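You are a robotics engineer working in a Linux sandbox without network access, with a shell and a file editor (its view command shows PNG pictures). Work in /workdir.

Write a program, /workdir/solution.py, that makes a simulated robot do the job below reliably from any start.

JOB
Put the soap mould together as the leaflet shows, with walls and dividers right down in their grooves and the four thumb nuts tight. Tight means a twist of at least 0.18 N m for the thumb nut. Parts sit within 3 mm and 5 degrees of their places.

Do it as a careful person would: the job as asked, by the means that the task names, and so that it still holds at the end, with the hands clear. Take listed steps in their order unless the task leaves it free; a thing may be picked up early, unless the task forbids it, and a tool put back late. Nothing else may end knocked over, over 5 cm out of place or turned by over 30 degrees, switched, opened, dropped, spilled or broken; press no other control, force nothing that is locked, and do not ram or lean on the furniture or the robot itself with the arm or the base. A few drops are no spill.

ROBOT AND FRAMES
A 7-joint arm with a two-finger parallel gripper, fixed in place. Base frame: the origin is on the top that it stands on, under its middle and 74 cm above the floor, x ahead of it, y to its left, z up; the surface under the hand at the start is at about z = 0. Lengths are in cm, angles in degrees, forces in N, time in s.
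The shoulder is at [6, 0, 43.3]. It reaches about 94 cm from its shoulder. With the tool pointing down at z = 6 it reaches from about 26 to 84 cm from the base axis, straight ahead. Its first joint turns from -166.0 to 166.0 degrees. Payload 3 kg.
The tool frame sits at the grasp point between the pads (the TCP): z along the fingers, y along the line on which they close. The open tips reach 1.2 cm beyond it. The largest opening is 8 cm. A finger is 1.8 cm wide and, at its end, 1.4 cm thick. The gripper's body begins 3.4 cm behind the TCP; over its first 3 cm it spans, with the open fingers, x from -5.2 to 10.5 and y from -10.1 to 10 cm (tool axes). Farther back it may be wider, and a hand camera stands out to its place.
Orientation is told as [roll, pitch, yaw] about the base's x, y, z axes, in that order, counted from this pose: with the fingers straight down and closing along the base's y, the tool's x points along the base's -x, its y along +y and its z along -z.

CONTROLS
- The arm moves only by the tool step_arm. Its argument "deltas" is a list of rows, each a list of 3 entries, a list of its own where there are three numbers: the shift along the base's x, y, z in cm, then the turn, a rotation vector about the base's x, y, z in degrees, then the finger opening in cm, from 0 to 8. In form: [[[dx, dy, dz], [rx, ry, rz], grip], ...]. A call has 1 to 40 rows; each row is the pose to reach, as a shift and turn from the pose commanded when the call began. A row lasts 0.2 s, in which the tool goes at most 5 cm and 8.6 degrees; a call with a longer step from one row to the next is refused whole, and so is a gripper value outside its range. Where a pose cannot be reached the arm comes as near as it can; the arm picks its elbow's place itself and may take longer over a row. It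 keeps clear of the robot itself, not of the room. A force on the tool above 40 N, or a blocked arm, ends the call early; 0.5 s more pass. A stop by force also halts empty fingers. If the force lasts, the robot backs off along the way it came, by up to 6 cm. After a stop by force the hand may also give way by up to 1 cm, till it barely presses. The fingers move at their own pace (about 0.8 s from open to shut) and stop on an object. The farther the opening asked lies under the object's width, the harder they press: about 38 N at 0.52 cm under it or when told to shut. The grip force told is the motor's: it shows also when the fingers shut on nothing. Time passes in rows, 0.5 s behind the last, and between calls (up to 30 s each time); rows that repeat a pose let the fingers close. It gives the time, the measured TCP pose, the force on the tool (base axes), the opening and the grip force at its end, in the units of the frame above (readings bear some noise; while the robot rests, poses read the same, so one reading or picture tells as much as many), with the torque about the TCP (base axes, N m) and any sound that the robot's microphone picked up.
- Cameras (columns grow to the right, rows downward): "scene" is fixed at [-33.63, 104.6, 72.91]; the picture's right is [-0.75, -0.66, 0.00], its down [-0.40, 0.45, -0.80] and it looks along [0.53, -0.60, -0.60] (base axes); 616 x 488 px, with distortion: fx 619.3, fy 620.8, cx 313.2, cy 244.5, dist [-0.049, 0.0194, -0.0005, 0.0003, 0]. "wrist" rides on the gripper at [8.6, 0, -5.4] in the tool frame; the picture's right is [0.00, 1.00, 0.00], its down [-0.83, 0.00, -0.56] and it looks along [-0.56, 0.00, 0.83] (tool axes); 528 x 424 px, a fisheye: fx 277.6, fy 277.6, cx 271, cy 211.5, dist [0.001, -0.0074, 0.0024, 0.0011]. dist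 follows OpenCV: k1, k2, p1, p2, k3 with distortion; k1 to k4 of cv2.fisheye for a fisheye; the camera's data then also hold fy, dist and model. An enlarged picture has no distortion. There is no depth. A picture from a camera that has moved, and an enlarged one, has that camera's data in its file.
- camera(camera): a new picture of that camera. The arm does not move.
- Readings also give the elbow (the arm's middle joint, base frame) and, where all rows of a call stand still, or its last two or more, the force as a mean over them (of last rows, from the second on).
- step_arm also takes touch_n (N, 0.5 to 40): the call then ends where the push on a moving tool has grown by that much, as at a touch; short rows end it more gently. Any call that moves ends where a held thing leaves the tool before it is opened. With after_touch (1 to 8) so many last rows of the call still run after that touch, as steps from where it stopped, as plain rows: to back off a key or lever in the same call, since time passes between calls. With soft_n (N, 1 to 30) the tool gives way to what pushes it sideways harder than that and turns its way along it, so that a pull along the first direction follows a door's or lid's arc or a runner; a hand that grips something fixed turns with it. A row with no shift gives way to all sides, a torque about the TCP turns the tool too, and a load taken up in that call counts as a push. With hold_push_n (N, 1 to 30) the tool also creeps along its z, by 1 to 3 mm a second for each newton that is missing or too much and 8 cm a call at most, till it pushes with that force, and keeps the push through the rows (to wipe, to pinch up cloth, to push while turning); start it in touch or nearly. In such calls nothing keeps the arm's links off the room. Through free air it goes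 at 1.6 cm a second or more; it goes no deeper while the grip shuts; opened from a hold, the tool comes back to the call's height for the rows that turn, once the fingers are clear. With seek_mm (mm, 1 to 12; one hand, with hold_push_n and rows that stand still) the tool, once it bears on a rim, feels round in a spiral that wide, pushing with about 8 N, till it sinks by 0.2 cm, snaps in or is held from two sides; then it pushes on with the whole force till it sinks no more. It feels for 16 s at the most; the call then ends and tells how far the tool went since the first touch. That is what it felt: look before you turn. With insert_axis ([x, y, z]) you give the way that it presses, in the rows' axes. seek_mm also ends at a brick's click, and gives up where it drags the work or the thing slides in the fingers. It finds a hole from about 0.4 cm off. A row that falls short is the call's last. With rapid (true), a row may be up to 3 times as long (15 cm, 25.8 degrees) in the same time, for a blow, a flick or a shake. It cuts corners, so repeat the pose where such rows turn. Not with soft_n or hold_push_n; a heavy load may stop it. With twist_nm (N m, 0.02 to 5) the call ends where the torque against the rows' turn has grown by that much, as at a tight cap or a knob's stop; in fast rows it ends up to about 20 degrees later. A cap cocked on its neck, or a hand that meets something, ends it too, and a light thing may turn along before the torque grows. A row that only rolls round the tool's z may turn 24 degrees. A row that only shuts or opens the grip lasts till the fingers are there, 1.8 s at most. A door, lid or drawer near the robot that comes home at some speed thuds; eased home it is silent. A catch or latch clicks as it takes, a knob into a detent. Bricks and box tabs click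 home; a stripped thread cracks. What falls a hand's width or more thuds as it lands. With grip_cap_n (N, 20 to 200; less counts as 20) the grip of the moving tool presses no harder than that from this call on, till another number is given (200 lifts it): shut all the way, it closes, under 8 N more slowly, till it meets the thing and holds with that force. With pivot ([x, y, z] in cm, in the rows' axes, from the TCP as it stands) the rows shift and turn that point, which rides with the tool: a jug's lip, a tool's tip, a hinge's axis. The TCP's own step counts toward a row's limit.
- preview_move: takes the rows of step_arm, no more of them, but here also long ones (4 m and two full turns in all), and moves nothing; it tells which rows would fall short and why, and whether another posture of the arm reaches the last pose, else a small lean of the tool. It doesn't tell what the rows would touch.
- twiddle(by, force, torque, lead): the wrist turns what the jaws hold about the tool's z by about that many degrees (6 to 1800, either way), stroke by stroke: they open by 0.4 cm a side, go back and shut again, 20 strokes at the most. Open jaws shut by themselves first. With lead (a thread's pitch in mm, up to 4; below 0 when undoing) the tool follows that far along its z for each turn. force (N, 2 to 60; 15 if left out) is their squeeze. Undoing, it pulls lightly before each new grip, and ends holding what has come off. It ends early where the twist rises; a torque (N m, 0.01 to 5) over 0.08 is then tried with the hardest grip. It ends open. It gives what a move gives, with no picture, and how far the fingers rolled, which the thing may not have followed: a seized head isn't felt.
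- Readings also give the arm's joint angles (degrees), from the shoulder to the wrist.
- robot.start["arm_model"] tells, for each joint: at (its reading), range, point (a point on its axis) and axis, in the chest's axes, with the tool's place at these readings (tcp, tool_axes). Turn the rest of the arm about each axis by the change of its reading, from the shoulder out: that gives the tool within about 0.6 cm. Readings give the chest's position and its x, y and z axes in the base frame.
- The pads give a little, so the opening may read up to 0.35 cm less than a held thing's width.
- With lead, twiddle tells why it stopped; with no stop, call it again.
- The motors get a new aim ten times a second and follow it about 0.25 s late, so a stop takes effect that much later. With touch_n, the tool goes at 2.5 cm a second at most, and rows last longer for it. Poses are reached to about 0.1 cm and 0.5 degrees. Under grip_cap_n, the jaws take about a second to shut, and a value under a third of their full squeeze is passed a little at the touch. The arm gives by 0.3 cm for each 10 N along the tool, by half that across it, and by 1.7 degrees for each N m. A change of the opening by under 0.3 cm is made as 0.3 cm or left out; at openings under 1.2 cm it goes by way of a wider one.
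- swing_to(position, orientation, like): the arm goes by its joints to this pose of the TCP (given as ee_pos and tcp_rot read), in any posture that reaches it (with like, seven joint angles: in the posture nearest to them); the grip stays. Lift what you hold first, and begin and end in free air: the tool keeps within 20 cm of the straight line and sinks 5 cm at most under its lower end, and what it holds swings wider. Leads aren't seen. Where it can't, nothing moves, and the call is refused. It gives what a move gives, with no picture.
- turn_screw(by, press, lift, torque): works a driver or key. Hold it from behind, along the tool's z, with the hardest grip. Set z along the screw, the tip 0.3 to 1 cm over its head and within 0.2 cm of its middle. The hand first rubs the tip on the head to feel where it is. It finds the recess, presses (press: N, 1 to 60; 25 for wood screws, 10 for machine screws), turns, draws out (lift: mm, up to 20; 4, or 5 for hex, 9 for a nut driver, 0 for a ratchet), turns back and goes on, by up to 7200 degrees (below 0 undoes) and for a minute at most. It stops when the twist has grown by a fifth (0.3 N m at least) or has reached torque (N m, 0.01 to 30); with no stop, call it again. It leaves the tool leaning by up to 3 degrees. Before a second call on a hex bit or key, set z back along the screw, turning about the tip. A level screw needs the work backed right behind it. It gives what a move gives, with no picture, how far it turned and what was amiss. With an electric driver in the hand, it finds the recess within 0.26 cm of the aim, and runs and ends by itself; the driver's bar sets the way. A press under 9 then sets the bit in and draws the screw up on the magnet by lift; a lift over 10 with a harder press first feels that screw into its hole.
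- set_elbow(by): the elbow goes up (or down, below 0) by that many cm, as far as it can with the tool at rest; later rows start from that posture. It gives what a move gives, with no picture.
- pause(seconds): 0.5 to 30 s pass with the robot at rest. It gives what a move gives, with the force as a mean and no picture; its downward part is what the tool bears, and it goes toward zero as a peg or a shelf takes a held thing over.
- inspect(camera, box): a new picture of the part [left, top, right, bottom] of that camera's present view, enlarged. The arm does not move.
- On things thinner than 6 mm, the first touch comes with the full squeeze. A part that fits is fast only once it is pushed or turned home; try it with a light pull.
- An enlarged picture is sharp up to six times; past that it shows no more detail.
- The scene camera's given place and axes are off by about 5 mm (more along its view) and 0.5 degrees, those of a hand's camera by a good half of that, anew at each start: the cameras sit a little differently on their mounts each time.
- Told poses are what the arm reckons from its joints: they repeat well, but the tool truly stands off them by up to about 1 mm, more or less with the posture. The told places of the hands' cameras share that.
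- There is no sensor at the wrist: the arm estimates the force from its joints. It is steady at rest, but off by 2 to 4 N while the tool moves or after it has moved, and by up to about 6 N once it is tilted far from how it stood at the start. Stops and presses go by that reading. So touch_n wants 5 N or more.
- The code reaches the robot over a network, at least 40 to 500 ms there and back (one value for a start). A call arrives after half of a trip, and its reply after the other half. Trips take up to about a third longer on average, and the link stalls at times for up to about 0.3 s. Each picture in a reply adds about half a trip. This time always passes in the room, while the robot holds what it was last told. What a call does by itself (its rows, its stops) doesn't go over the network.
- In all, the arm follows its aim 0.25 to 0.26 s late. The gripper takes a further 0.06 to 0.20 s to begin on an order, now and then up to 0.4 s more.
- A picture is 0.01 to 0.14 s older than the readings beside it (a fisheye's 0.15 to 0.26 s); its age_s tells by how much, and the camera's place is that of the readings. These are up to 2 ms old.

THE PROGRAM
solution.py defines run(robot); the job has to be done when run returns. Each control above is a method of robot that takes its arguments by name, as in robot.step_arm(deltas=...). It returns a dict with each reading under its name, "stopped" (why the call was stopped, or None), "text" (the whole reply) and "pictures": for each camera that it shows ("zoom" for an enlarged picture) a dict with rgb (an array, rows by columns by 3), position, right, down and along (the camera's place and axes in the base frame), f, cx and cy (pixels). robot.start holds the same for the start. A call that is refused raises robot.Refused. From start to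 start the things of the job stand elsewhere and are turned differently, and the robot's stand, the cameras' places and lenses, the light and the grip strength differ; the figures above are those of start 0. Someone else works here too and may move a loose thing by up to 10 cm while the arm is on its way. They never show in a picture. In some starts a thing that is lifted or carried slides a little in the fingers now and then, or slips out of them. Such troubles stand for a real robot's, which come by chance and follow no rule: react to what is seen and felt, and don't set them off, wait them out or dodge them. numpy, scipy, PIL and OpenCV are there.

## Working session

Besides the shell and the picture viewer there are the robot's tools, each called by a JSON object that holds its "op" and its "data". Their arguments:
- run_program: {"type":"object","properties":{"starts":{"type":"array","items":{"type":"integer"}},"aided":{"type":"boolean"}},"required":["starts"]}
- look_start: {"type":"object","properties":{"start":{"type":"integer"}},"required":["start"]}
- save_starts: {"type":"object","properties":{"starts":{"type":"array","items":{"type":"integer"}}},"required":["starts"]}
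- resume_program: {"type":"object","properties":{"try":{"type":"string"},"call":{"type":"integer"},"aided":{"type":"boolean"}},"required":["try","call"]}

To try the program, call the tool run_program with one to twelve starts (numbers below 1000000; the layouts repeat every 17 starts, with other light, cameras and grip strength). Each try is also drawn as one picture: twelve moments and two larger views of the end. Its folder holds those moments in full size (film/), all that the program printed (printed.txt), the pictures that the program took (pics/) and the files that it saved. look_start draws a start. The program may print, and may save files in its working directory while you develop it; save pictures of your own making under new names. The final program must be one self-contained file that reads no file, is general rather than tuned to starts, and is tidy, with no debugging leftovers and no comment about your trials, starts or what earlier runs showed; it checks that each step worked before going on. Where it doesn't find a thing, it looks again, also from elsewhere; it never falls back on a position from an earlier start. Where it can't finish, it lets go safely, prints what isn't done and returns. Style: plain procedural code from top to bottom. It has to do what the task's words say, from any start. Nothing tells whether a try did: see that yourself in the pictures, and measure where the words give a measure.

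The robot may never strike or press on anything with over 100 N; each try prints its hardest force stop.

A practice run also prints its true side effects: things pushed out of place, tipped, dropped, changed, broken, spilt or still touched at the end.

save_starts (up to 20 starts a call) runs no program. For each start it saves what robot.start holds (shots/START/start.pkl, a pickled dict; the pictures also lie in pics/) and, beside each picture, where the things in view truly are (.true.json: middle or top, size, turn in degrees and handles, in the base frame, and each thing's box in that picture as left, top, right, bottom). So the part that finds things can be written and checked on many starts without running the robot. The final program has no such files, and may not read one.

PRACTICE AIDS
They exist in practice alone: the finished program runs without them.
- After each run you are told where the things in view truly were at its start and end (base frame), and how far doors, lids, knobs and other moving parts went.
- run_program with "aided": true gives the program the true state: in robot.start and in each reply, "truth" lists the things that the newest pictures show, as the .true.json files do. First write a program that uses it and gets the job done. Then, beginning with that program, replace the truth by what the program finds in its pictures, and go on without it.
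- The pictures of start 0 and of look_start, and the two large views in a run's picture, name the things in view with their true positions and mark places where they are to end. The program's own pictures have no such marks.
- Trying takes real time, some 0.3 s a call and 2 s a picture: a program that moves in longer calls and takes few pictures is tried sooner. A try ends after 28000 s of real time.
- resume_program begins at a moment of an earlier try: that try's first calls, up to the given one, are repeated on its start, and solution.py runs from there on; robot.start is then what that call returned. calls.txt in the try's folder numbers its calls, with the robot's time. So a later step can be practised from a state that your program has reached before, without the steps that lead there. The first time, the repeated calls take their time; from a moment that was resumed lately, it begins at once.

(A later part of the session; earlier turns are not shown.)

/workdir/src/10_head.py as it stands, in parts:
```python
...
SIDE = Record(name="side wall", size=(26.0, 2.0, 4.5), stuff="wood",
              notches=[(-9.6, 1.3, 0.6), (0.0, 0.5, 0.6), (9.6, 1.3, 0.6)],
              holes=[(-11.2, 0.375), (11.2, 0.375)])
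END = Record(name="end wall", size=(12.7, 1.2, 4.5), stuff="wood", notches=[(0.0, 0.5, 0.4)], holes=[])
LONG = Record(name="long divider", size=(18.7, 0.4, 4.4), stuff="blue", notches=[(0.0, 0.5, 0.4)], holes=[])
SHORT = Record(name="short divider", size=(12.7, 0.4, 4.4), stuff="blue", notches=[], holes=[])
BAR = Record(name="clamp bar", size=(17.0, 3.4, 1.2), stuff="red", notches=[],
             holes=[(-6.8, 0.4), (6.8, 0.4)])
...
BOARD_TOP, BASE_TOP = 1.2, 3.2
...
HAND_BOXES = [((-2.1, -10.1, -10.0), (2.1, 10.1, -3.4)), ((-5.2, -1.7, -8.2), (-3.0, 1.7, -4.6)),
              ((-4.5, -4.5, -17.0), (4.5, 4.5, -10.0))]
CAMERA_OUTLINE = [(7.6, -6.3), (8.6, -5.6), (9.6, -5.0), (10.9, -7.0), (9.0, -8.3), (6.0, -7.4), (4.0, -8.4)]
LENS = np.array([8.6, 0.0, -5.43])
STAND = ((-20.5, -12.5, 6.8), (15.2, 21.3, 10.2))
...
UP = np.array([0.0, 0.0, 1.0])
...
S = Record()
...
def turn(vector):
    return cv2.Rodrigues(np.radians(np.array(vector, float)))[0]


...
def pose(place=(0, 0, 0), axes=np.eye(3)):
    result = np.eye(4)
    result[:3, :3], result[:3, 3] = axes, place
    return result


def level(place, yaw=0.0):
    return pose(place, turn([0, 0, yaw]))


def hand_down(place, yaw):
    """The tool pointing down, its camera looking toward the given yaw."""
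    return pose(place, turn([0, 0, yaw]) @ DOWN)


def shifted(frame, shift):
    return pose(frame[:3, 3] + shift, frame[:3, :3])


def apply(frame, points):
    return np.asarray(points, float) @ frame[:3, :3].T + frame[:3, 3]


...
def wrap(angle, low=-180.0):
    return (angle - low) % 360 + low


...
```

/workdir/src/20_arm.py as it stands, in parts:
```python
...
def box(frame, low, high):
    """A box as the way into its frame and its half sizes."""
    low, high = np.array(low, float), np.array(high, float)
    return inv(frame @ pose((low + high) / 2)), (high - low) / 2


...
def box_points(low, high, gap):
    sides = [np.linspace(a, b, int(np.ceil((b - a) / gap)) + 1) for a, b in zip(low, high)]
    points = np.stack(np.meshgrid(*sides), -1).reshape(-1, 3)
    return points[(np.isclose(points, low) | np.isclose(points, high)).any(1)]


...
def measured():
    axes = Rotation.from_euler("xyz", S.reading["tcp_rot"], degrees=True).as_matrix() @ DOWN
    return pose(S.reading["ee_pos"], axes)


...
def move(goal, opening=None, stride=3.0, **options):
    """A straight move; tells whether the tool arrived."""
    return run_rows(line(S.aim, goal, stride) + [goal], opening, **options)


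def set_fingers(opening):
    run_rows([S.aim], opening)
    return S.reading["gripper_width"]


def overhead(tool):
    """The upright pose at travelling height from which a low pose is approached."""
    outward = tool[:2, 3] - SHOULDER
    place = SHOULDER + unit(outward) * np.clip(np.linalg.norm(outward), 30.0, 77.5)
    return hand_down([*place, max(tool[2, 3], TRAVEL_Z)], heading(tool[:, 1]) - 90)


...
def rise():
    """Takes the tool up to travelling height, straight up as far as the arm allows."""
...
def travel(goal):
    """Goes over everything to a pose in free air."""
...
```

```bash
cd /workdir && cat dev/e6.py dev/mont.py dev/t2.py dev/base.py
```

```text
import pickle
def setup(robot):
    st=robot.start
    S.robot,S.reading,S.model,S.chest=robot,st,st['arm_model'],np.array(st['chest position'])
    S.aim,S.opening,S.held=measured(),8.0,None
    S.body_points=np.vstack([box_points(a,b,1.4) for a,b in HAND_BOXES]+[[(x,y,z) for x,z in CAMERA_OUTLINE for y in(-1.4,0,1.4)]])
    S.fixtures,S.loose,S.fitted=[box(pose(),*STAND)],[],[]
    S.lens_error=pose(); S.mount=pose(LENS,np.array([[0,1,0],[-.8273,0,-.5618],[-.5618,0,.8273]]).T); S.mount[:3,:3]=Rotation.from_matrix(S.mount[:3,:3]).as_matrix()
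def run(robot):
    setup(robot); LOG=[]; T={}
    def shot(tag):
        r=robot.camera(camera='wrist'); p=dict(r['pictures']['wrist']); p['tag']=tag; p['rep']={k:v for k,v in S.reading.items() if k!='pictures'}; p['truth']=r['truth']; p['aim']=S.aim; LOG.append(p)
    th=robot.start['truth']
    sw=[t for t in th if t['name']=='side wall']
    c=(np.array(sw[0]['centre'])+sw[1]['centre'])/2; std=abs(sw[0]['yaw']%180-90)>45
    c[:2]+=[1,0] if std else [0,1]; c[2]=BASE_TOP
    M=level(c,-90 if std else 0); yv=0 if std else 90
    S.fixtures.append(box(M@pose([0,14.5,-3.2],turn([-27,0,0])),(-24,0,0),(24,3,30)))
    def go(p,yaw,tag):
        try: travel(hand_down(p,yaw)); run_rows([S.aim]); shot(tag)
        except Trouble as e: print(tag,e)
    move(shifted(S.aim,UP*(32-S.aim[2,3])))
    for y in (0,90,180): go(apply(M,[0,-1,21]),y,'cal')
    go(apply(M,[0,-14,24]),yv,'wide')
    for u in (-28,28):
        go(apply(M,[u,-4,19 if np.linalg.norm(apply(M,[u,-4,0])[:2]-SHOULDER)<31 else 24])+[2,0,0],yv,'wing')
    for t in th:
        if t['name']=='clamp bar':
            g=overhead(hand_down(t['centre'],0)); a=heading(g[:2,3]-SHOULDER); far=np.linalg.norm(g[:2,3]-SHOULDER)>50
            go(g[:3,3]+UP*2,a if far else a+150,'bar')
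        if t['name']=='thumb nut' and (t['tilt']>10 or len([l for l in LOG if l['tag']=='nut'])<2):
            g=overhead(hand_down(t['centre'],0)); a=heading(g[:2,3]-SHOULDER)
            go(g[:3,3],a+180,'nut')
    pickle.dump(LOG,open('log.pkl','wb')); print('x'*1)
import sys,pickle,cv2,numpy as np
def mont(ims,cols,out,size=None,labels=None):
    if size: ims=[cv2.resize(i,(int(i.shape[1]*size/max(i.shape[:2])),int(i.shape[0]*size/max(i.shape[:2]))),interpolation=cv2.INTER_AREA) for i in ims]
    H=max(i.shape[0] for i in ims); W=max(i.shape[1] for i in ims); rows=(len(ims)+cols-1)//cols
    M=np.zeros((rows*H,cols*W,3),np.uint8)
    for k,i in enumerate(ims):
        i=i.copy()
        if labels: cv2.putText(i,str(labels[k]),(4,16),0,0.55,(255,0,255),2)
        M[k//cols*H:k//cols*H+i.shape[0],k%cols*W:k%cols*W+i.shape[1]]=i
    cv2.imwrite(out,M[...,::-1])
if __name__=='__main__':
    L=pickle.load(open(sys.argv[1]+'/log.pkl','rb'))
    idx=eval(sys.argv[2]) if len(sys.argv)>2 else range(len(L))
    mont([L[i]['rgb'] for i in idx],int(sys.argv[3]) if len(sys.argv)>3 else 3,'/tmp/a.png',int(sys.argv[4]) if len(sys.argv)>4 else None,[f"{i} {L[i]['tag']}" for i in idx])
import sys; sys.path.insert(0,'dev')
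from base import *
from mont import mont
from scipy.ndimage import map_coordinates, gaussian_filter1d
from scipy.optimize import least_squares
np.set_printoptions(precision=3,suppress=True,legacy='1.25',linewidth=150)
def corr(c,h):
    C=np.array([c['right'],c['down'],c['along']]).T
    c=dict(c); c['position']=c['position']+C@h[:3]; C=C@Rot.from_rotvec(h[3:],degrees=True).as_matrix()
    c['right'],c['down'],c['along']=C.T; return c
def rect(a,b,step=0.5):
    P=[];N=[]
    for s in(1,-1):
        for x in np.arange(-a+.5,a-.4,step): P.append([x,s*b,0]);N.append([0,s,0])
        for y in np.arange(-b+.5,b-.4,step): P.append([s*a,y,0]);N.append([s,0,0])
    return np.array(P),np.array(N,float)
def measure(c,P,N,w):
    uv=project(c,P); T=np.cross([0,0,1],N); t=project(c,P+.05*T)-uv; t/=np.linalg.norm(t,axis=1)[:,None]
    n=np.stack([t[:,1],-t[:,0]],1); n*=np.sign(((project(c,P+.05*N)-uv)*n).sum(1))[:,None]
    s=np.arange(-w-2,w+2.01,.25); g=c['rgb'][...,2].astype(float)
    pr=0
    for k in(-1,0,1):
        q=uv[:,None]+s[None,:,None]*n[:,None]+k*t[:,None]; pr=pr+map_coordinates(g,[q[...,1],q[...,0]],order=1,cval=np.nan)/3
    d=-gaussian_filter1d(pr,3,order=1,axis=1)*4; d=np.nan_to_num(d,nan=-1)
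    i=np.argmax(d[:,8:-8],1)+8; r=np.arange(len(i)); a,b,cc=d[r,i-1],d[r,i],d[r,i+1]
    off=s[i]+.25*.5*(a-cc)/(a-2*b+cc-1e-9); ok=(b>12)&(b>=a)&(b>=cc)
    return uv+off[:,None]*n,n,ok
for r,by in(('006_start0',41),('006_start4',36)):
  L=pickle.load(open(f'runs/{r}/log.pkl','rb'))[:10]
  P,N=rect(8.8,13.5)
  for name,V in(('all',L),('hi',L[:5]+L[8:]),('3+2',[L[0],L[2],L[4]]+L[8:])):
    x=np.zeros(12); x[6:9]=[34.5,by,2.8]
    def W(x): return (P+N*x[10])@rz(x[9]).T+x[6:9]
    for w in(10,5,2,2):
        M=[measure(corr(c,x[:6]),W(x),N@rz(x[9]).T,w) for c in V]
        def res(x): return np.concatenate([(((project(corr(c,x[:6]),W(x))-m[0])*m[1]).sum(1))[m[2]] for c,m in zip(V,M)]+[[(x[8]-2.8)*100,x[11]]])
        s=least_squares(res,x,loss='cauchy',f_scale=max(.3,w/5)); x=s.x
    C=np.array([L[7]['right'],L[7]['down'],L[7]['along']]).T
    print(r,name,x,'mad',np.median(abs(s.fun)),'tool',C@x[:3],C@x[3:6])
    if name=='all':
      h=x[:6]
      for c in L:
        y=x[6:11].copy(); cc=corr(c,h); m=measure(cc,W(x),N,2)
        f=lambda y:(((project(cc,(P+N*x[10])@rz(y[3]).T+y[:3])-m[0])*m[1]).sum(1))[m[2]]
        s=least_squares(f,y[:4],loss='cauchy',f_scale=.3); print('   ',c['tag'],s.x,m[2].sum(),np.median(abs(s.fun)))
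import numpy as np, cv2, pickle
from scipy.spatial.transform import Rotation as Rot
R0=np.diag([-1.,1,-1])
def rz(a): return Rot.from_euler('z',a,degrees=True).as_matrix()
def tool_R(rep): return Rot.from_euler('xyz',rep['tcp_rot'],degrees=True).as_matrix()@R0
class S: pass
def init(robot):
    S.robot=robot; S.rep=robot.start; S.p=np.array(robot.start['ee_pos']); S.R=tool_R(robot.start); S.g=8.0; S.log=[]
    S.model=robot.start.get('arm_model'); S.chest=np.array(robot.start['chest position'])
    S.wrist=robot.start['pictures']['wrist']; S.scene=robot.start['pictures']['scene']
    w=S.wrist; C=np.array([w['right'],w['down'],w['along']]).T
    S.Rtc=S.R.T@C; S.ptc=S.R.T@(w['position']-S.p)
def go(p,R=None,g=None,step=4.0,astep=8.0,hold=1,**kw):
    p=np.array(p,float); R=S.R if R is None else R; g=S.g if g is None else g
    S.p=np.array(S.rep['ee_pos']); S.R=tool_R(S.rep)
    d=p-S.p; rv=Rot.from_matrix(R@S.R.T).as_rotvec(degrees=True)
    n=int(max(1,np.ceil(np.linalg.norm(d)/step),np.ceil(np.linalg.norm(rv)/astep)))
    rows=[[list(d*min(i,n)/n),list(rv*min(i,n)/n),g] for i in range(1,n+1+hold)]
    S.rep=S.robot.step_arm(deltas=rows,**kw); S.g=g
    if S.rep['stopped']: S.p=np.array(S.rep['ee_pos']); S.R=tool_R(S.rep); print('STOP',S.rep['text'])
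    else: S.p=p; S.R=R
    return S.rep
def project(c,P):
    P=np.atleast_2d(np.array(P,float)); C=np.array([c['right'],c['down'],c['along']])
    q=(P-c['position'])@C.T
    if c.get('model')=='fisheye':
        r=np.hypot(q[:,0],q[:,1])+1e-12; t=np.arctan2(r,q[:,2]); k=c['dist']
        td=t*(1+k[0]*t**2+k[1]*t**4+k[2]*t**6+k[3]*t**8); x=q[:,0]/r*td; y=q[:,1]/r*td
    else:
        x=q[:,0]/q[:,2]; y=q[:,1]/q[:,2]
        if 'dist' in c:
            k1,k2,p1,p2,k3=c['dist']; r2=x*x+y*y; s=1+k1*r2+k2*r2**2+k3*r2**3
            x,y=x*s+2*p1*x*y+p2*(r2+2*x*x),y*s+p1*(r2+2*y*y)+2*p2*x*y
    return np.stack([c['f']*x+c['cx'],c.get('fy',c['f'])*y+c['cy']],1)
def wrist_now():
    c=dict(S.wrist); R=tool_R(S.rep); C=R@S.Rtc
    c.update(position=np.array(S.rep['ee_pos'])+R@S.ptc,right=C[:,0],down=C[:,1],along=C[:,2]); return c
def keep(p,tag):
    p=dict(p); p['tag']=tag; p['rep']={k:v for k,v in S.rep.items() if k not in('pictures',)}; S.log.append(p); return p
def snap(cam='wrist',tag=''):
    r=S.robot.camera(camera=cam); p=keep(r['pictures'][cam],tag); p['truth']=r.get('truth'); return p
def zoom(P,rad,cam='wrist',tag=''):
    c=wrist_now() if cam=='wrist' else S.scene
    u,v=project(c,P)[0]; h=c['f']*rad/np.linalg.norm(np.array(P)-c['position'])
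    H,W=c['rgb'].shape[:2]
    try: r=S.robot.inspect(camera=cam,box=[max(0,u-h),max(0,v-h),min(W,u+h),min(H,v+h)])
    except S.robot.Refused as e: print('refused',tag,e); return None
    p=keep(r['pictures']['zoom'],tag); p['truth']=r.get('truth'); return p
def dump(): pickle.dump(S.log,open('log.pkl','wb'))
def corr(c,h):
    h=np.array(h);C=np.array([c['right'],c['down'],c['along']]).T
    c=dict(c); c['position']=c['position']+C@h[:3]; C=C@Rot.from_rotvec(h[3:],degrees=True).as_matrix()
    c['right'],c['down'],c['along']=C.T; return c
def ortho(c,x0,y0,z,r,n=500):
    xs=np.linspace(x0-r,x0+r,n); ys=np.linspace(y0-r,y0+r,n); X,Y=np.meshgrid(xs,ys,indexing='ij')
    uv=project(c,np.stack([X.ravel(),Y.ravel(),np.full(X.size,z)],1)).astype(np.float32)
    return cv2.remap(c['rgb'],uv[:,0].reshape(n,n),uv[:,1].reshape(n,n),cv2.INTER_LINEAR)
def prof(c,a,b,n=801,th=.25):
    from scipy.ndimage import gaussian_filter1d,map_coordinates
    from scipy.signal import find_peaks
    P=np.linspace(a,b,n); uv=project(c,P); g=c['rgb'].astype(float).sum(2)
    v=map_coordinates(g,[uv[:,1],uv[:,0]],order=1); d=gaussian_filter1d(v,3,order=1)
    pk,_=find_peaks(abs(d),height=max(4,abs(d).max()*th),distance=8)
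    ax=np.argmax(abs(np.array(b)-a))
    print([(float(round(P[i,ax],3)),int(d[i])) for i in pk])
from scipy.optimize import least_squares
def fk(q):
    m=S.model; R=np.eye(3); t=np.zeros(3); A=[];O=[]
    for a,p,d in zip(m['axis'],m['point'],np.radians(np.array(q)-m['at'])):
        a=np.array(a)/np.linalg.norm(a); A.append(R@a); O.append(t+R@p); Q=cv2.Rodrigues(a*d)[0]; t=t+R@(p-Q@p); R=R@Q
    P=t+R@m['tcp']; A=np.array(A)
    return S.chest+P, R@np.array(m['tool_axes']).T, np.vstack([np.cross(A,P-np.array(O)).T,30*A.T])
def ik(p,R,q3=0):
    lo,hi=np.array(S.model['range']).T
    az=np.degrees(np.arctan2(p[1],p[0]-6)); yaw=np.degrees(np.arctan2(R[1,1],R[0,1]))-90
    q=np.array([az,25,0,115,0,40,(az-yaw+225)%360-225.])
    for k in range(60):
        P,Q,J=fk(q); e=np.r_[p-P,30*Rot.from_matrix(R@Q.T).as_rotvec()]
        pull=np.zeros(7); pull[2]=-np.radians(q[2])*.3*(k<45); pull[4]=-np.radians(q[4])*.15*(k<45)
        d=pull+J.T@np.linalg.solve(J@J.T+np.eye(6)*(4 if k<20 else .3),e-J@pull)
        q=np.clip(q+np.degrees(d)/max(1,abs(d).max()/.3),lo+1,hi-1)
    return q,np.linalg.norm(e)
def rpy(R): return list(Rot.from_matrix(R@R0).as_euler('xyz',degrees=True))
def swing(p,R,q3=0):
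    q,e=ik(np.array(p,float),R,q3)
    S.rep=S.robot.swing_to(position=list(map(float,p)),orientation=rpy(R),like=list(q)); 
    print('swing',np.round(q),round(e,2),S.rep['joint angles'],S.rep['ee_pos'],S.rep['stopped']); return S.rep
def step(rows,**kw):
    S.rep=S.robot.step_arm(deltas=[[list(map(float,a)),list(map(float,b)),float(g)] for a,b,g in rows],**kw); return S.rep
def say(t=''):
    r=S.rep; print(t,r['t'],r['ee_pos'],r['tcp_rot'],r['contact_force'],r['wrist_torque'],r['gripper_width'],r['grip_force'],r['stopped'])
def lean(az,th): return Rot.from_rotvec(np.array([np.sin(np.radians(az)),-np.cos(np.radians(az)),0])*th,degrees=True).as_matrix()
def prev(p,R):
    d=np.array(p)-S.rep['ee_pos']; rv=Rot.from_matrix(R@tool_R(S.rep).T).as_rotvec(degrees=True)
    r=S.robot.preview_move(deltas=[[list(d),list(rv),S.g]]); print(p,np.round(rpy(R)),round(ik(np.array(p),R)[1],2),r['text'])
```

View /workdir/start0/pics/000_scene.png

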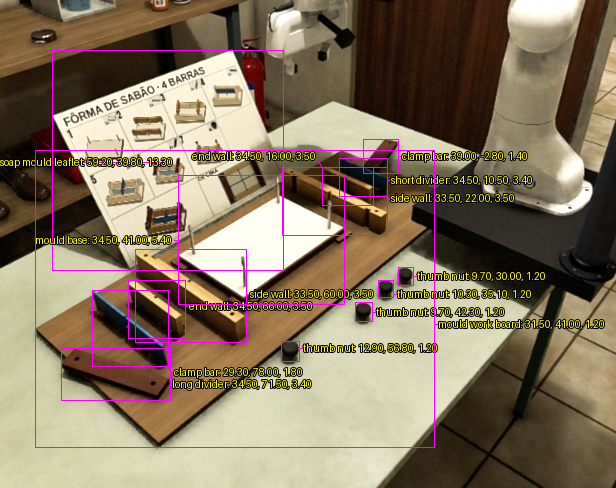

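```bash
cd /workdir && python3 dev/mont.py runs/010_start3 "range(len(L))" 3 && cp /tmp/a.png /tmp/a3.png && python3 dev/mont.py runs/010_start10 "range(len(L))" 3 && cp /tmp/a.png /tmp/a10.png; python3 - <<'E'
import json,glob
for s in range(17):
    t=json.load(open(glob.glob(f'/workdir/shots/{s}/pics/*scene.true.json')[0]))
    if isinstance(t,dict): t=t.get('things',t)
    if s==0: print(json.dumps(t)[:1500])
    break
E
```

```text
[{"name": "side wall", "centre": [33.5, 60.0, 3.5], "size": [26.0, 2.0, 4.5], "yaw": -180.0, "tilt": 0, "foot_top_z": [1.2, 5.7], "box": [135, 249, 246, 342]}, {"name": "end wall", "centre": [34.5, 66.0, 3.5], "size": [12.7, 1.2, 4.5], "yaw": -180.0, "tilt": 0, "foot_top_z": [1.2, 5.7], "box": [128, 280, 185, 338]}, {"name": "clamp bar", "centre": [29.3, 78.0, 1.8], "size": [3.4, 17.0, 1.2], "yaw": -69.0, "tilt": 0, "foot_top_z": [1.2, 2.4], "box": [61, 348, 170, 400]}, {"name": "side wall", "centre": [33.5, 22.0, 3.5], "size": [26.0, 2.0, 4.5], "yaw": 0.0, "tilt": 0, "foot_top_z": [1.2, 5.7], "box": [282, 167, 387, 235]}, {"name": "end wall", "centre": [34.5, 16.0, 3.5], "size": [12.7, 1.2, 4.5], "yaw": 0.0, "tilt": 0, "foot_top_z": [1.2, 5.7], "box": [322, 167, 373, 205]}, {"name": "clamp bar", "centre": [39.0, -2.8, 1.4], "size": [3.4, 17.0, 1.2], "yaw": 19.0, "tilt": 6, "foot_top_z": [0.0, 2.9], "box": [363, 139, 398, 173]}, {"name": "long divider", "centre": [34.5, 71.5, 3.4], "size": [18.7, 0.4, 4.4], "yaw": 0.0, "tilt": 0, "foot_top_z": [1.2, 5.6], "box": [92, 290, 168, 366]}, {"name": "short divider", "centre": [34.5, 10.5, 3.4], "size": [12.7, 0.4, 4.4], "yaw": 0.0, "tilt": 0, "foot_top_z": [1.2, 5.6], "box": [339, 158, 387, 196]}, {"name": "thumb nut", "centre": [12.9, 56.8, 1.2], "size": [2.6, 2.6, 2.4], "yaw": -50.0, "tilt":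 0, "foot_top_z": [0.0, 2.4], "box": [281, 341, 299, 361]}, {"name": "thumb nut", "centre": [9.7, 42.3, 1.2], "size": [2.6, 2.6, 2.4], "yaw": 
```

View /tmp/a3.png

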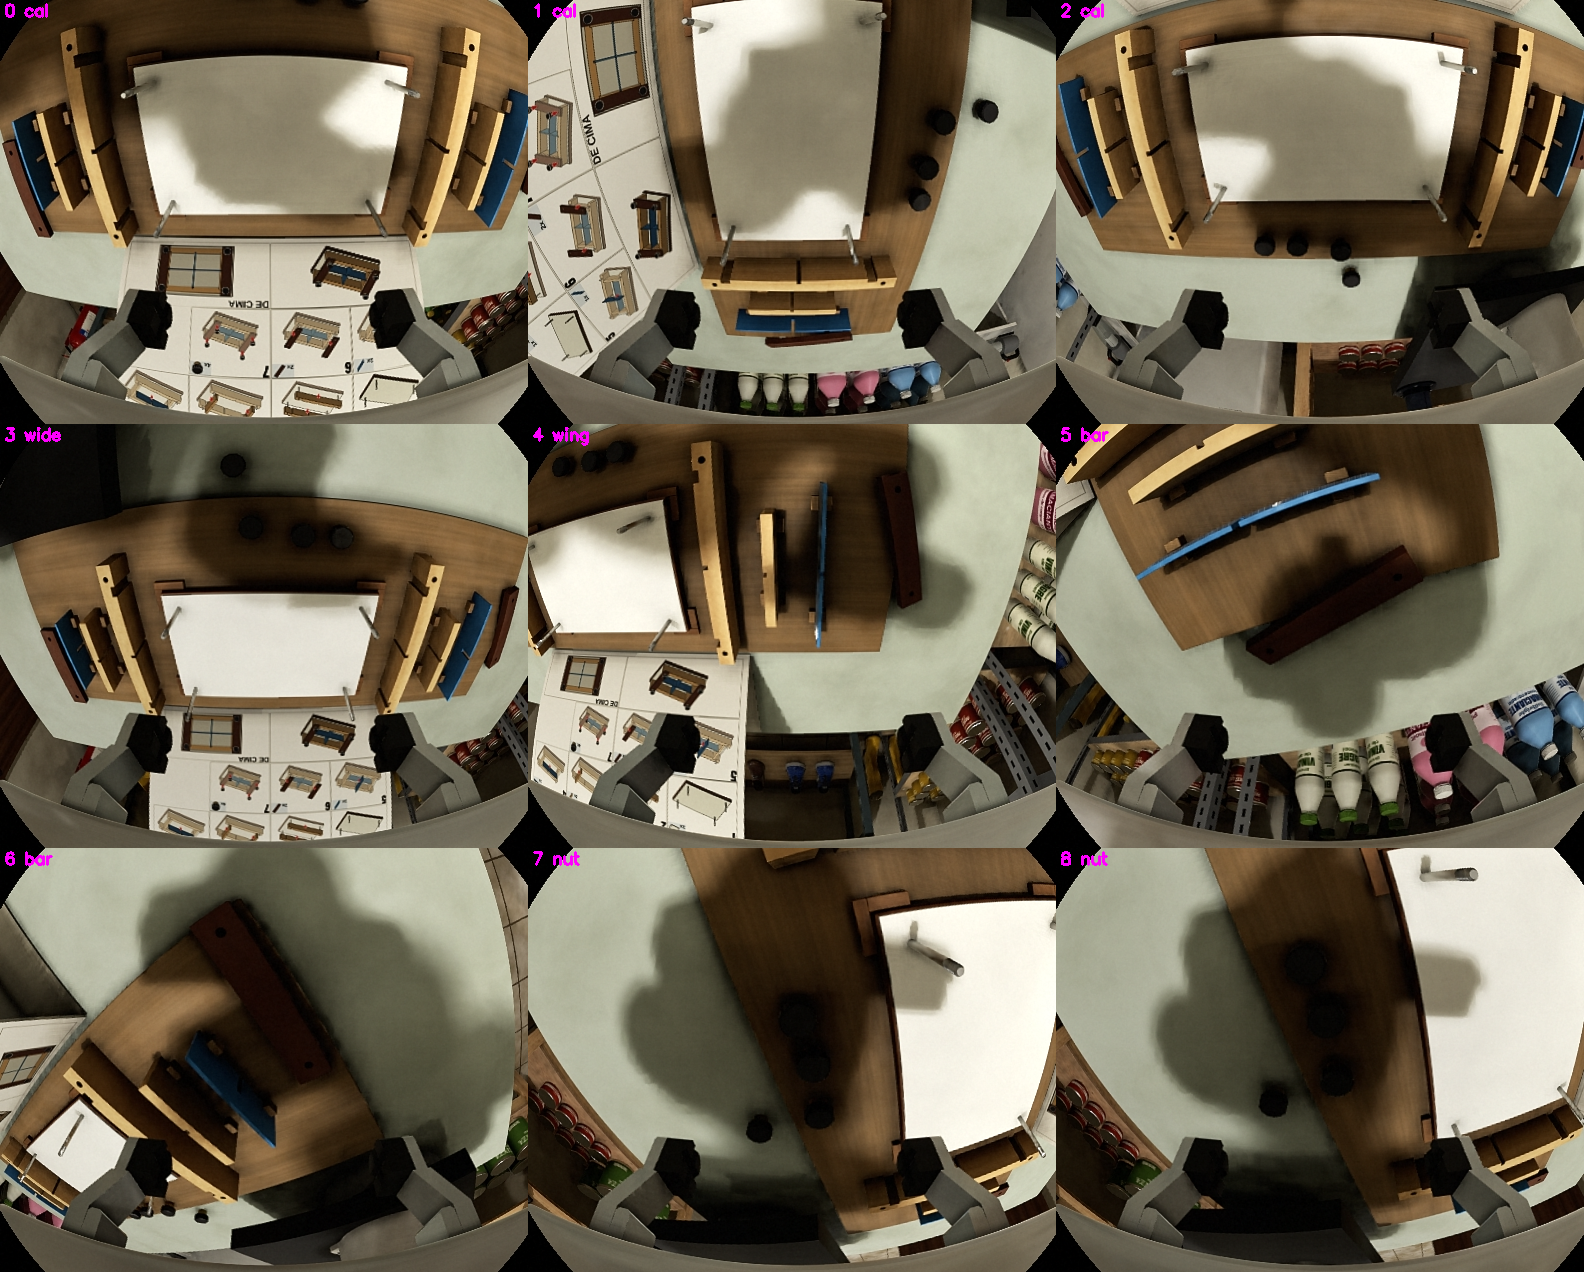

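View /tmp/a10.png

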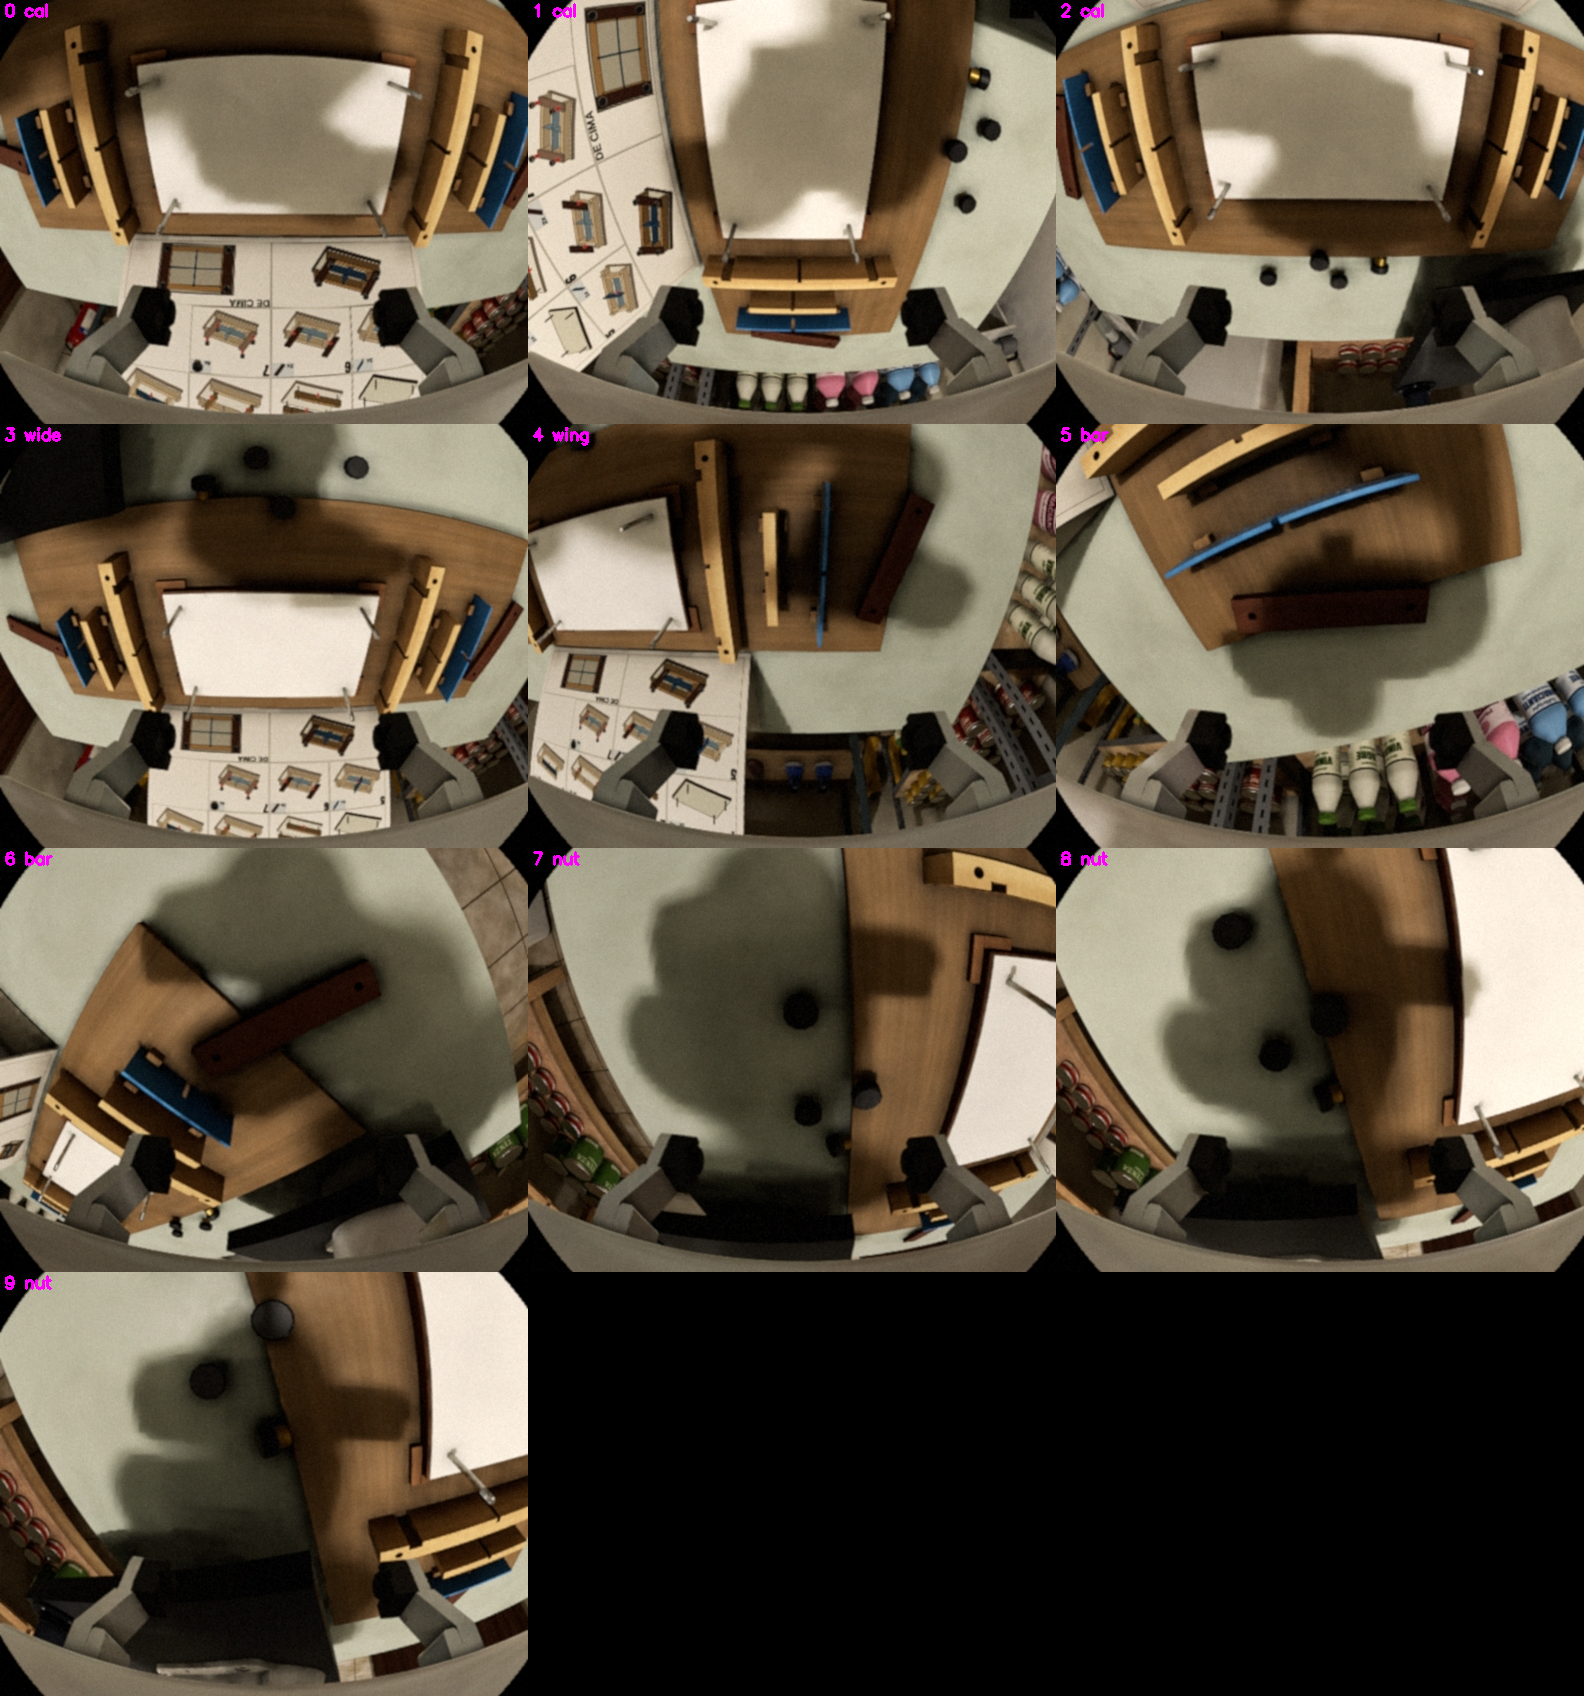

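```bash
cd /workdir && python3 - <<'E'
import json,glob
for s in range(17):
    t=json.load(open(glob.glob(f'/workdir/shots/{s}/pics/*scene.true.json')[0]))
    print(s,'base',[x['centre'][:2] for x in t if x['name']=='mould base'],'| bars',[(x['centre'],x['yaw'],x['tilt']) for x in t if x['name']=='clamp bar'])
    print('     nuts',[(x['centre'],x['tilt']) if x['tilt'] else x['centre'] for x in t if x['name']=='thumb nut'])
E
```

```text
Traceback (most recent call last):
  File "<stdin>", line 4, in <module>
TypeError: string indices must be integers, not 'str'
```

```bash
cd /workdir && cat > dev/truth.py <<'E'
import json,glob
def truth(s):
    t=json.load(open(glob.glob(f'/workdir/shots/{s}/pics/*scene.true.json')[0]))
    if isinstance(t,dict): t=t.get('things',t)
    return t
if __name__=='__main__':
  for s in range(17):
    t=truth(s)
    print(s,'base',[x['centre'][:2] for x in t if x['name']=='mould base'],'| bars',[(x['centre'],x['yaw'],x['tilt']) for x in t if x['name']=='clamp bar'])
    print('     nuts',[(x['centre'],x['tilt']) if x['tilt'] else x['centre'] for x in t if x['name']=='thumb nut'])
E
python3 dev/truth.py; python3 -c "
import sys; sys.path.insert(0,'dev')
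from truth import *
for x in truth(10): print(x)
"
```

```text
0 base [[34.5, 41.0]] | bars [([29.3, 78.0, 1.8], -69.0, 0), ([39.0, -2.8, 1.4], 19.0, 6)]
     nuts [[12.9, 56.8, 1.2], [9.7, 42.3, 1.2], [10.3, 35.1, 1.2], [9.7, 30.0, 1.2]]
1 base [[34.5, 31.0]] | bars [([37.1, 69.4, 1.8], 69.0, 0), ([27.5, -8.2, 1.8], -46.0, 0)]
     nuts [[13.7, 46.7, 1.2], [10.7, 33.6, 1.2], ([14.0, 28.1, 1.2], 3), [9.9, 22.3, 1.2]]
2 base [[34.5, 41.0]] | bars [([29.0, 76.2, 1.8], -95.0, 0), ([37.7, -4.5, 0.6], -93.0, 0)]
     nuts [[16.9, 48.4, 2.4], [11.6, 46.7, 1.2], ([13.8, 39.8, 1.2], 2), [11.1, 27.4, 1.2]]
3 base [[34.5, 36.0]] | bars [([31.7, 76.5, 1.7], -71.0, 16), ([39.8, -1.4, 1.8], -91.0, 0)]
     nuts [[19.0, 43.7, 2.4], [19.0, 39.5, 2.4], [18.1, 34.0, 2.4], [11.4, 32.2, 1.2]]
4 base [[34.5, 36.0]] | bars [([32.9, 75.4, 1.8], -115.0, 0), ([34.4, -5.2, 1.3], -90.0, 26)]
     nuts [[12.7, 48.1, 1.2], [21.8, 42.0, 2.4], [12.0, 34.0, 1.2], [19.0, 25.5, 2.4]]
5 base [[34.5, 41.0]] | bars [([36.5, 77.5, 1.8], -90.0, 0), ([36.2, -0.5, 1.4], -104.0, 14)]
     nuts [[16.5, 53.6, 2.4], [21.6, 49.9, 2.4], [13.6, 33.0, 1.2], [11.8, 26.7, 1.2]]
6 base [[39.0, 34.5]] | bars [([0.2, 40.2, 1.8], 28.0, 0), ([82.0, 33.1, 1.5], -65.0, 6)]
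     nuts [[31.8, 10.4, 1.2], [34.8, 16.1, 2.4], [42.4, 15.2, 2.4], ([46.9, 13.2, 1.3], 90)]
7 base [] | bars [([36.5, 77.5, 1.8], -90.0, 0), ([37.9, 0.1, 1.5], -81.0, 20)]
     nuts [[17.7, 55.6, 2.4], [9.6, 47.8, 1.2], [15.5, 38.1, 2.4], [12.7, 30.5, 1.2]]
8 base [[34.5, 36.0]] | bars [([39.0, 76.9, 1.7], -4.0, 7), ([31.7, -9.8, 0.6], -111.0, 0)]
     nuts [[21.7, 43.5, 2.4], [13.2, 37.3, 1.2], [9.0, 30.2, 1.2], ([14.0, 25.6, 1.2], 3)]
9 base [[34.5, 41.0]] | bars [([36.5, 77.5, 1.8], -90.0, 0), ([36.1, -5.0, 1.3], -6.0, 5)]
     nuts [[18.2, 46.9, 2.4], [13.7, 42.5, 1.2], ([14.1, 32.6, 1.2], 4), [19.0, 30.5, 2.4]]
10 base [[34.5, 36.0]] | bars [([34.0, 75.3, 1.8], -106.0, 0), ([33.2, -6.5, 1.5], -16.0, 6)]
     nuts [[11.0, 44.9, 1.2], [15.9, 37.1, 2.4], [10.6, 34.3, 1.2], ([13.7, 28.4, 1.2], 70)]
11 base [] | bars [([28.0, 76.2, 1.8], -134.0, 10), ([37.3, -9.3, 1.3], -35.0, 5)]
     nuts [[16.1, 53.2, 2.4], [17.2, 40.1, 2.4], [12.1, 27.9, 1.2], [19.0, 25.5, 2.4]]
12 base [[34.5, 36.0]] | bars [([36.5, 72.5, 1.8], -90.0, 0), ([39.6, -8.3, 1.3], -123.0, 7)]
     nuts [[13.0, 45.7, 1.2], [9.4, 41.3, 1.2], [9.8, 28.9, 1.2], [15.4, 27.3, 2.4]]
13 base [[34.5, 36.0]] | bars [([37.0, 76.8, 1.6], 109.0, 14), ([35.2, -6.4, 1.5], 10.0, 6)]
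     nuts [[17.9, 44.0, 2.4], [19.0, 39.5, 2.4], ([13.8, 33.9, 1.2], 2), [15.7, 26.8, 2.4]]
14 base [[34.5, 36.0]] | bars [([34.3, 75.8, 1.8], -46.0, 0), ([34.3, -3.8, 1.8], 44.0, 0)]
     nuts [([9.4, 52.6, 1.2], 180), ([14.0, 39.3, 1.2], 3), ([13.9, 29.9, 1.2], 3), [17.1, 23.2, 2.4]]
15 base [[34.5, 41.0]] | bars [([28.9, 78.8, 1.8], -119.0, 0), ([32.7, -4.4, 1.2], -53.0, 6)]
     nuts [[9.5, 51.3, 1.2], ([13.6, 45.1, 1.2], 71), [17.5, 37.0, 2.4], [19.0, 30.5, 2.4]]
16 base [[34.5, 41.0]] | bars [([27.6, 79.5, 1.8], -92.0, 0), ([32.0, 1.6, 1.8], 60.0, 0)]
     nuts [[11.6, 53.2, 1.2], [11.6, 47.7, 1.2], [9.0, 33.8, 1.2], [11.6, 26.8, 1.2]]
{'name': 'side wall', 'centre': [33.5, 55.0, 3.5], 'size': [26.0, 2.0, 4.5], 'yaw': -180.0, 'tilt': 0, 'foot_top_z': [1.2, 5.7], 'box': [200, 250, 290, 320]}
{'name': 'end wall', 'centre': [34.5, 61.0, 3.5], 'size': [12.7, 1.2, 4.5], 'yaw': -180.0, 'tilt': 0, 'foot_top_z': [1.2, 5.7], 'box': [196, 273, 241, 316]}
{'name': 'clamp bar', 'centre': [34.0, 75.3, 1.8], 'size': [3.4, 17.0, 1.2], 'yaw': -106.0, 'tilt': 0, 'foot_top_z': [1.2, 2.4], 'box': [143, 306, 190, 366]}
{'name': 'side wall', 'centre': [33.5, 17.0, 3.5], 'size': [26.0, 2.0, 4.5], 'yaw': 0.0, 'tilt': 0, 'foot_top_z': [1.2, 5.7], 'box': [314, 191, 399, 244]}
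{'name': 'end wall', 'centre': [34.5, 11.0, 3.5], 'size': [12.7, 1.2, 4.5], 'yaw': 0.0, 'tilt': 0, 'foot_top_z': [1.2, 5.7], 'box': [346, 191, 388, 220]}
{'name': 'clamp bar', 'centre': [33.2, -6.5, 1.5], 'size': [3.4, 17.0, 1.2], 'yaw': -16.0, 'tilt': 6, 'foot_top_z': [0.0, 3.1], 'box': [381, 183, 436, 198]}
{'name': 'long divider', 'centre': [34.5, 66.5, 3.4], 'size': [18.7, 0.4, 4.4], 'yaw': 0.0, 'tilt': 0, 'foot_top_z': [1.2, 5.6], 'box': [168, 280, 230, 336]}
{'name': 'short divider', 'centre': [34.5, 5.5, 3.4], 'size': [12.7, 0.4, 4.4], 'yaw': 0.0, 'tilt': 0, 'foot_top_z': [1.2, 5.6], 'box': [360, 184, 399, 215]}
{'name': 'thumb nut', 'centre': [11.0, 44.9, 1.2], 'size': [2.6, 2.6, 2.4], 'yaw': 6.0, 'tilt': 0, 'foot_top_z': [0.0, 2.4], 'box': [347, 306, 360, 322]}
{'name': 'thumb nut', 'centre': [15.9, 37.1, 2.4], 'size': [2.6, 2.6, 2.4], 'yaw': -89.0, 'tilt': 0, 'foot_top_z': [1.2, 3.6], 'box': [352, 276, 366, 291]}
{'name': 'thumb nut', 'centre': [10.6, 34.3, 1.2], 'size': [2.6, 2.6, 2.4], 'yaw': -113.0, 'tilt': 0, 'foot_top_z': [0.0, 2.4], 'box': [380, 285, 393, 299]}
{'name': 'thumb nut', 'centre': [13.7, 28.4, 1.2], 'size': [2.6, 2.6, 2.4], 'yaw': 89.0, 'tilt': 70, 'foot_top_z': [-0.7, 3.1], 'box': [384, 270, 398, 282]}
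{'name': 'mould base', 'centre': [34.5, 36.0, 5.4], 'size': [27.0, 17.6, 8.4], 'yaw': -90.0, 'tilt': 0, 'foot_top_z': [1.2, 9.6], 'box': [232, 196, 365, 293]}
{'name': 'mould work board', 'centre': [31.5, 36.0, 1.2], 'size': [80.0, 33.0, 2.4], 'yaw': -90.0, 'tilt': 0, 'foot_top_z': [0.0, 2.4], 'box': [124, 179, 436, 390]}
{'name': 'soap mould leaflet', 'centre': [58.5, 36.0, 13.3], 'size': [42.0, 19.3, 26.5], 'yaw': -90.0, 'tilt': 0, 'foot_top_z': [0.0, 26.5], 'box': [137, 98, 314, 271]}
```

```bash
cd /workdir && cat > dev/setup.py <<'E'
import pickle
np.set_printoptions(precision=2,suppress=True,legacy='1.25',linewidth=150)
LOG=[]
def setup(robot):
    st=robot.start
    S.robot,S.reading,S.chest=robot,st,np.array(st['chest position'])
    S.model=st['arm_model']
    S.aim,S.opening,S.held=measured(),8.0,None
    S.body_points=np.vstack([box_points(a,b,1.4) for a,b in HAND_BOXES]+[[(x,y,z) for x,z in CAMERA_OUTLINE for y in(-1.4,0,1.4)]])
    S.fixtures,S.loose,S.fitted=[box(pose(),*STAND)],[],[]
    S.lens_error=pose(); S.mount=pose(LENS,np.array([[0,1,0],[-.8273,0,-.5618],[-.5618,0,.8273]]).T); S.mount[:3,:3]=Rotation.from_matrix(S.mount[:3,:3]).as_matrix()
def shot(tag):
    r=S.robot.camera(camera='wrist'); p=dict(r['pictures']['wrist']); p['tag']=tag; p['rep']={k:v for k,v in S.reading.items() if k not in('pictures','truth')}; p['truth']=r.get('truth'); p['aim']=S.aim; LOG.append(p); return p
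def say(t=''):
    r=S.reading; print(t,r['t'],r['ee_pos'],r['tcp_rot'],r['contact_force'],r['wrist_torque'],r['gripper_width'],r['stopped'])
def dump(): pickle.dump(LOG,open('log.pkl','wb'))
E
cat > dev/e7.py <<'E'
def tap(goal,depth):
    for k,(a,b) in enumerate([(0,0),(0,0),(.07,0),(-.07,0),(0,.07),(0,-.07),(.07,.07),(-.07,.07),(.07,-.07),(-.07,-.07),(.14,0),(-.14,0),(0,.14),(0,-.14)]):
        g=shifted(goal,[a,b,0])
        move(shifted(g,UP*(depth+.4)))
        ok=move(shifted(g,UP*(depth-.7)),stride=.1,touch_n=5); say(f'  tap {k}')
        if ok:
            move(shifted(g,UP*.3),stride=.4,touch_n=10); say('  down')
            move(shifted(g,-UP*.4),stride=.1,touch_n=8); say('  seat'); return True
    return False
def run(robot):
    setup(robot)
    th=robot.start['truth']
    sw=[t for t in th if t['name']=='side wall']
    c=(np.array(sw[0]['centre'])+sw[1]['centre'])/2; c[:2]+=[1,0]; c[2]=BASE_TOP
    M=level(c,-90)
    S.fixtures.append(box(M@pose([0,14.5,-3.2],turn([-27,0,0])),(-24,0,0),(24,3,30)))
    def at(u,v,z,yaw): return M@level([u,v,z],yaw)
    def hold(off,sign,depth=.3): return hand_down([sign*off,0,-depth],180 if sign>0 else 0)
    bars=sorted([t for t in th if t['name']=='clamp bar'],key=lambda t:-t['centre'][1])
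    jobs=[(SIDE,at(-19,-1,2.5,-90),at(0,6.8,4.5,180),hold(3,-1),6.4),
          (SIDE,at(19,-1,2.5,90),at(0,-6.8,4.5,0),hold(3,1),6.4),
          (END,at(-25,0,2.5,-90),at(-9.6,0,4.5,-90),hold(0,1),4.5),
          (END,at(25,0,2.5,90),at(9.6,0,4.5,90),hold(0,-1),4.5),
          (LONG,at(-30.5,0,2.4,90),at(0,0,4.4,180),hold(1.3,-1),4.5),
          (SHORT,at(30.5,0,2.4,90),at(0,0,4.4,90),hold(-1.85,-1),4.5)]
    for b in bars:
        jobs.append((BAR,level(np.array(b['centre'])+[0,0,.6],wrap(b['yaw']+90,0)%180-(180 if (b['yaw']+90)%180>150 else 0)),at(-11.2 if b is bars[0] else 11.2,0,5.7,90),hold(0,-1,-.1),.7))
    try:
      for kind,src,dst,h,depth in jobs:
        print(kind.name)
        pick=src@h; put=dst@h
        set_fingers(min(8,kind.size[1]+2.5))
        travel(overhead(pick)); shot('over '+kind.name)
        move(shifted(pick,UP*3)); move(pick,stride=1,touch_n=6); shot('open'); set_fingers(0); say(' grip'); shot('grip')
        move(shifted(pick,UP*5),stride=1.5); move(shifted(pick,UP*12)); shot('lifted')
        travel(shifted(put,UP*(depth+4))); move(shifted(put,UP*(depth+.5))); shot('hover')
        ok=tap(put,depth); shot('in')
        set_fingers(kind.size[1]+1.5); rise(); shot('after')
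      nuts=[t for t in th if t['name']=='thumb nut']
      for t,(u,v) in list(zip(nuts,[(11.2,6.8),(-11.2,-6.8),(11.2,-6.8),(-11.2,6.8)]))[:2]:
        pick=hand_down(np.array(t['centre'])+[0,0,1.1],200); put=hand_down(apply(M,[u,v,5.7+2.3]),60)
        set_fingers(4.5); travel(overhead(pick)); shot('over nut'); move(shifted(pick,UP*3)); move(pick,stride=1,touch_n=6); shot('open'); set_fingers(0); say(' grip'); shot('grip')
        travel(shifted(put,UP*5)); move(shifted(put,UP*1.2)); shot('hover')
        move(put,stride=.1,touch_n=5); say(' touch'); shot('touch')
        for k in range(4):
            S.reading=robot.twiddle(by=1800,lead=1.0,torque=.25); print(S.reading['text']); S.aim=measured(); shot('twiddled')
            if S.reading['stopped']: break
        set_fingers(5); rise(); shot('after')
    finally: dump()
E
cat src/10_head.py src/20_arm.py src/30_cam.py dev/setup.py dev/e7.py > solution.py
```

```text
(no output)
```

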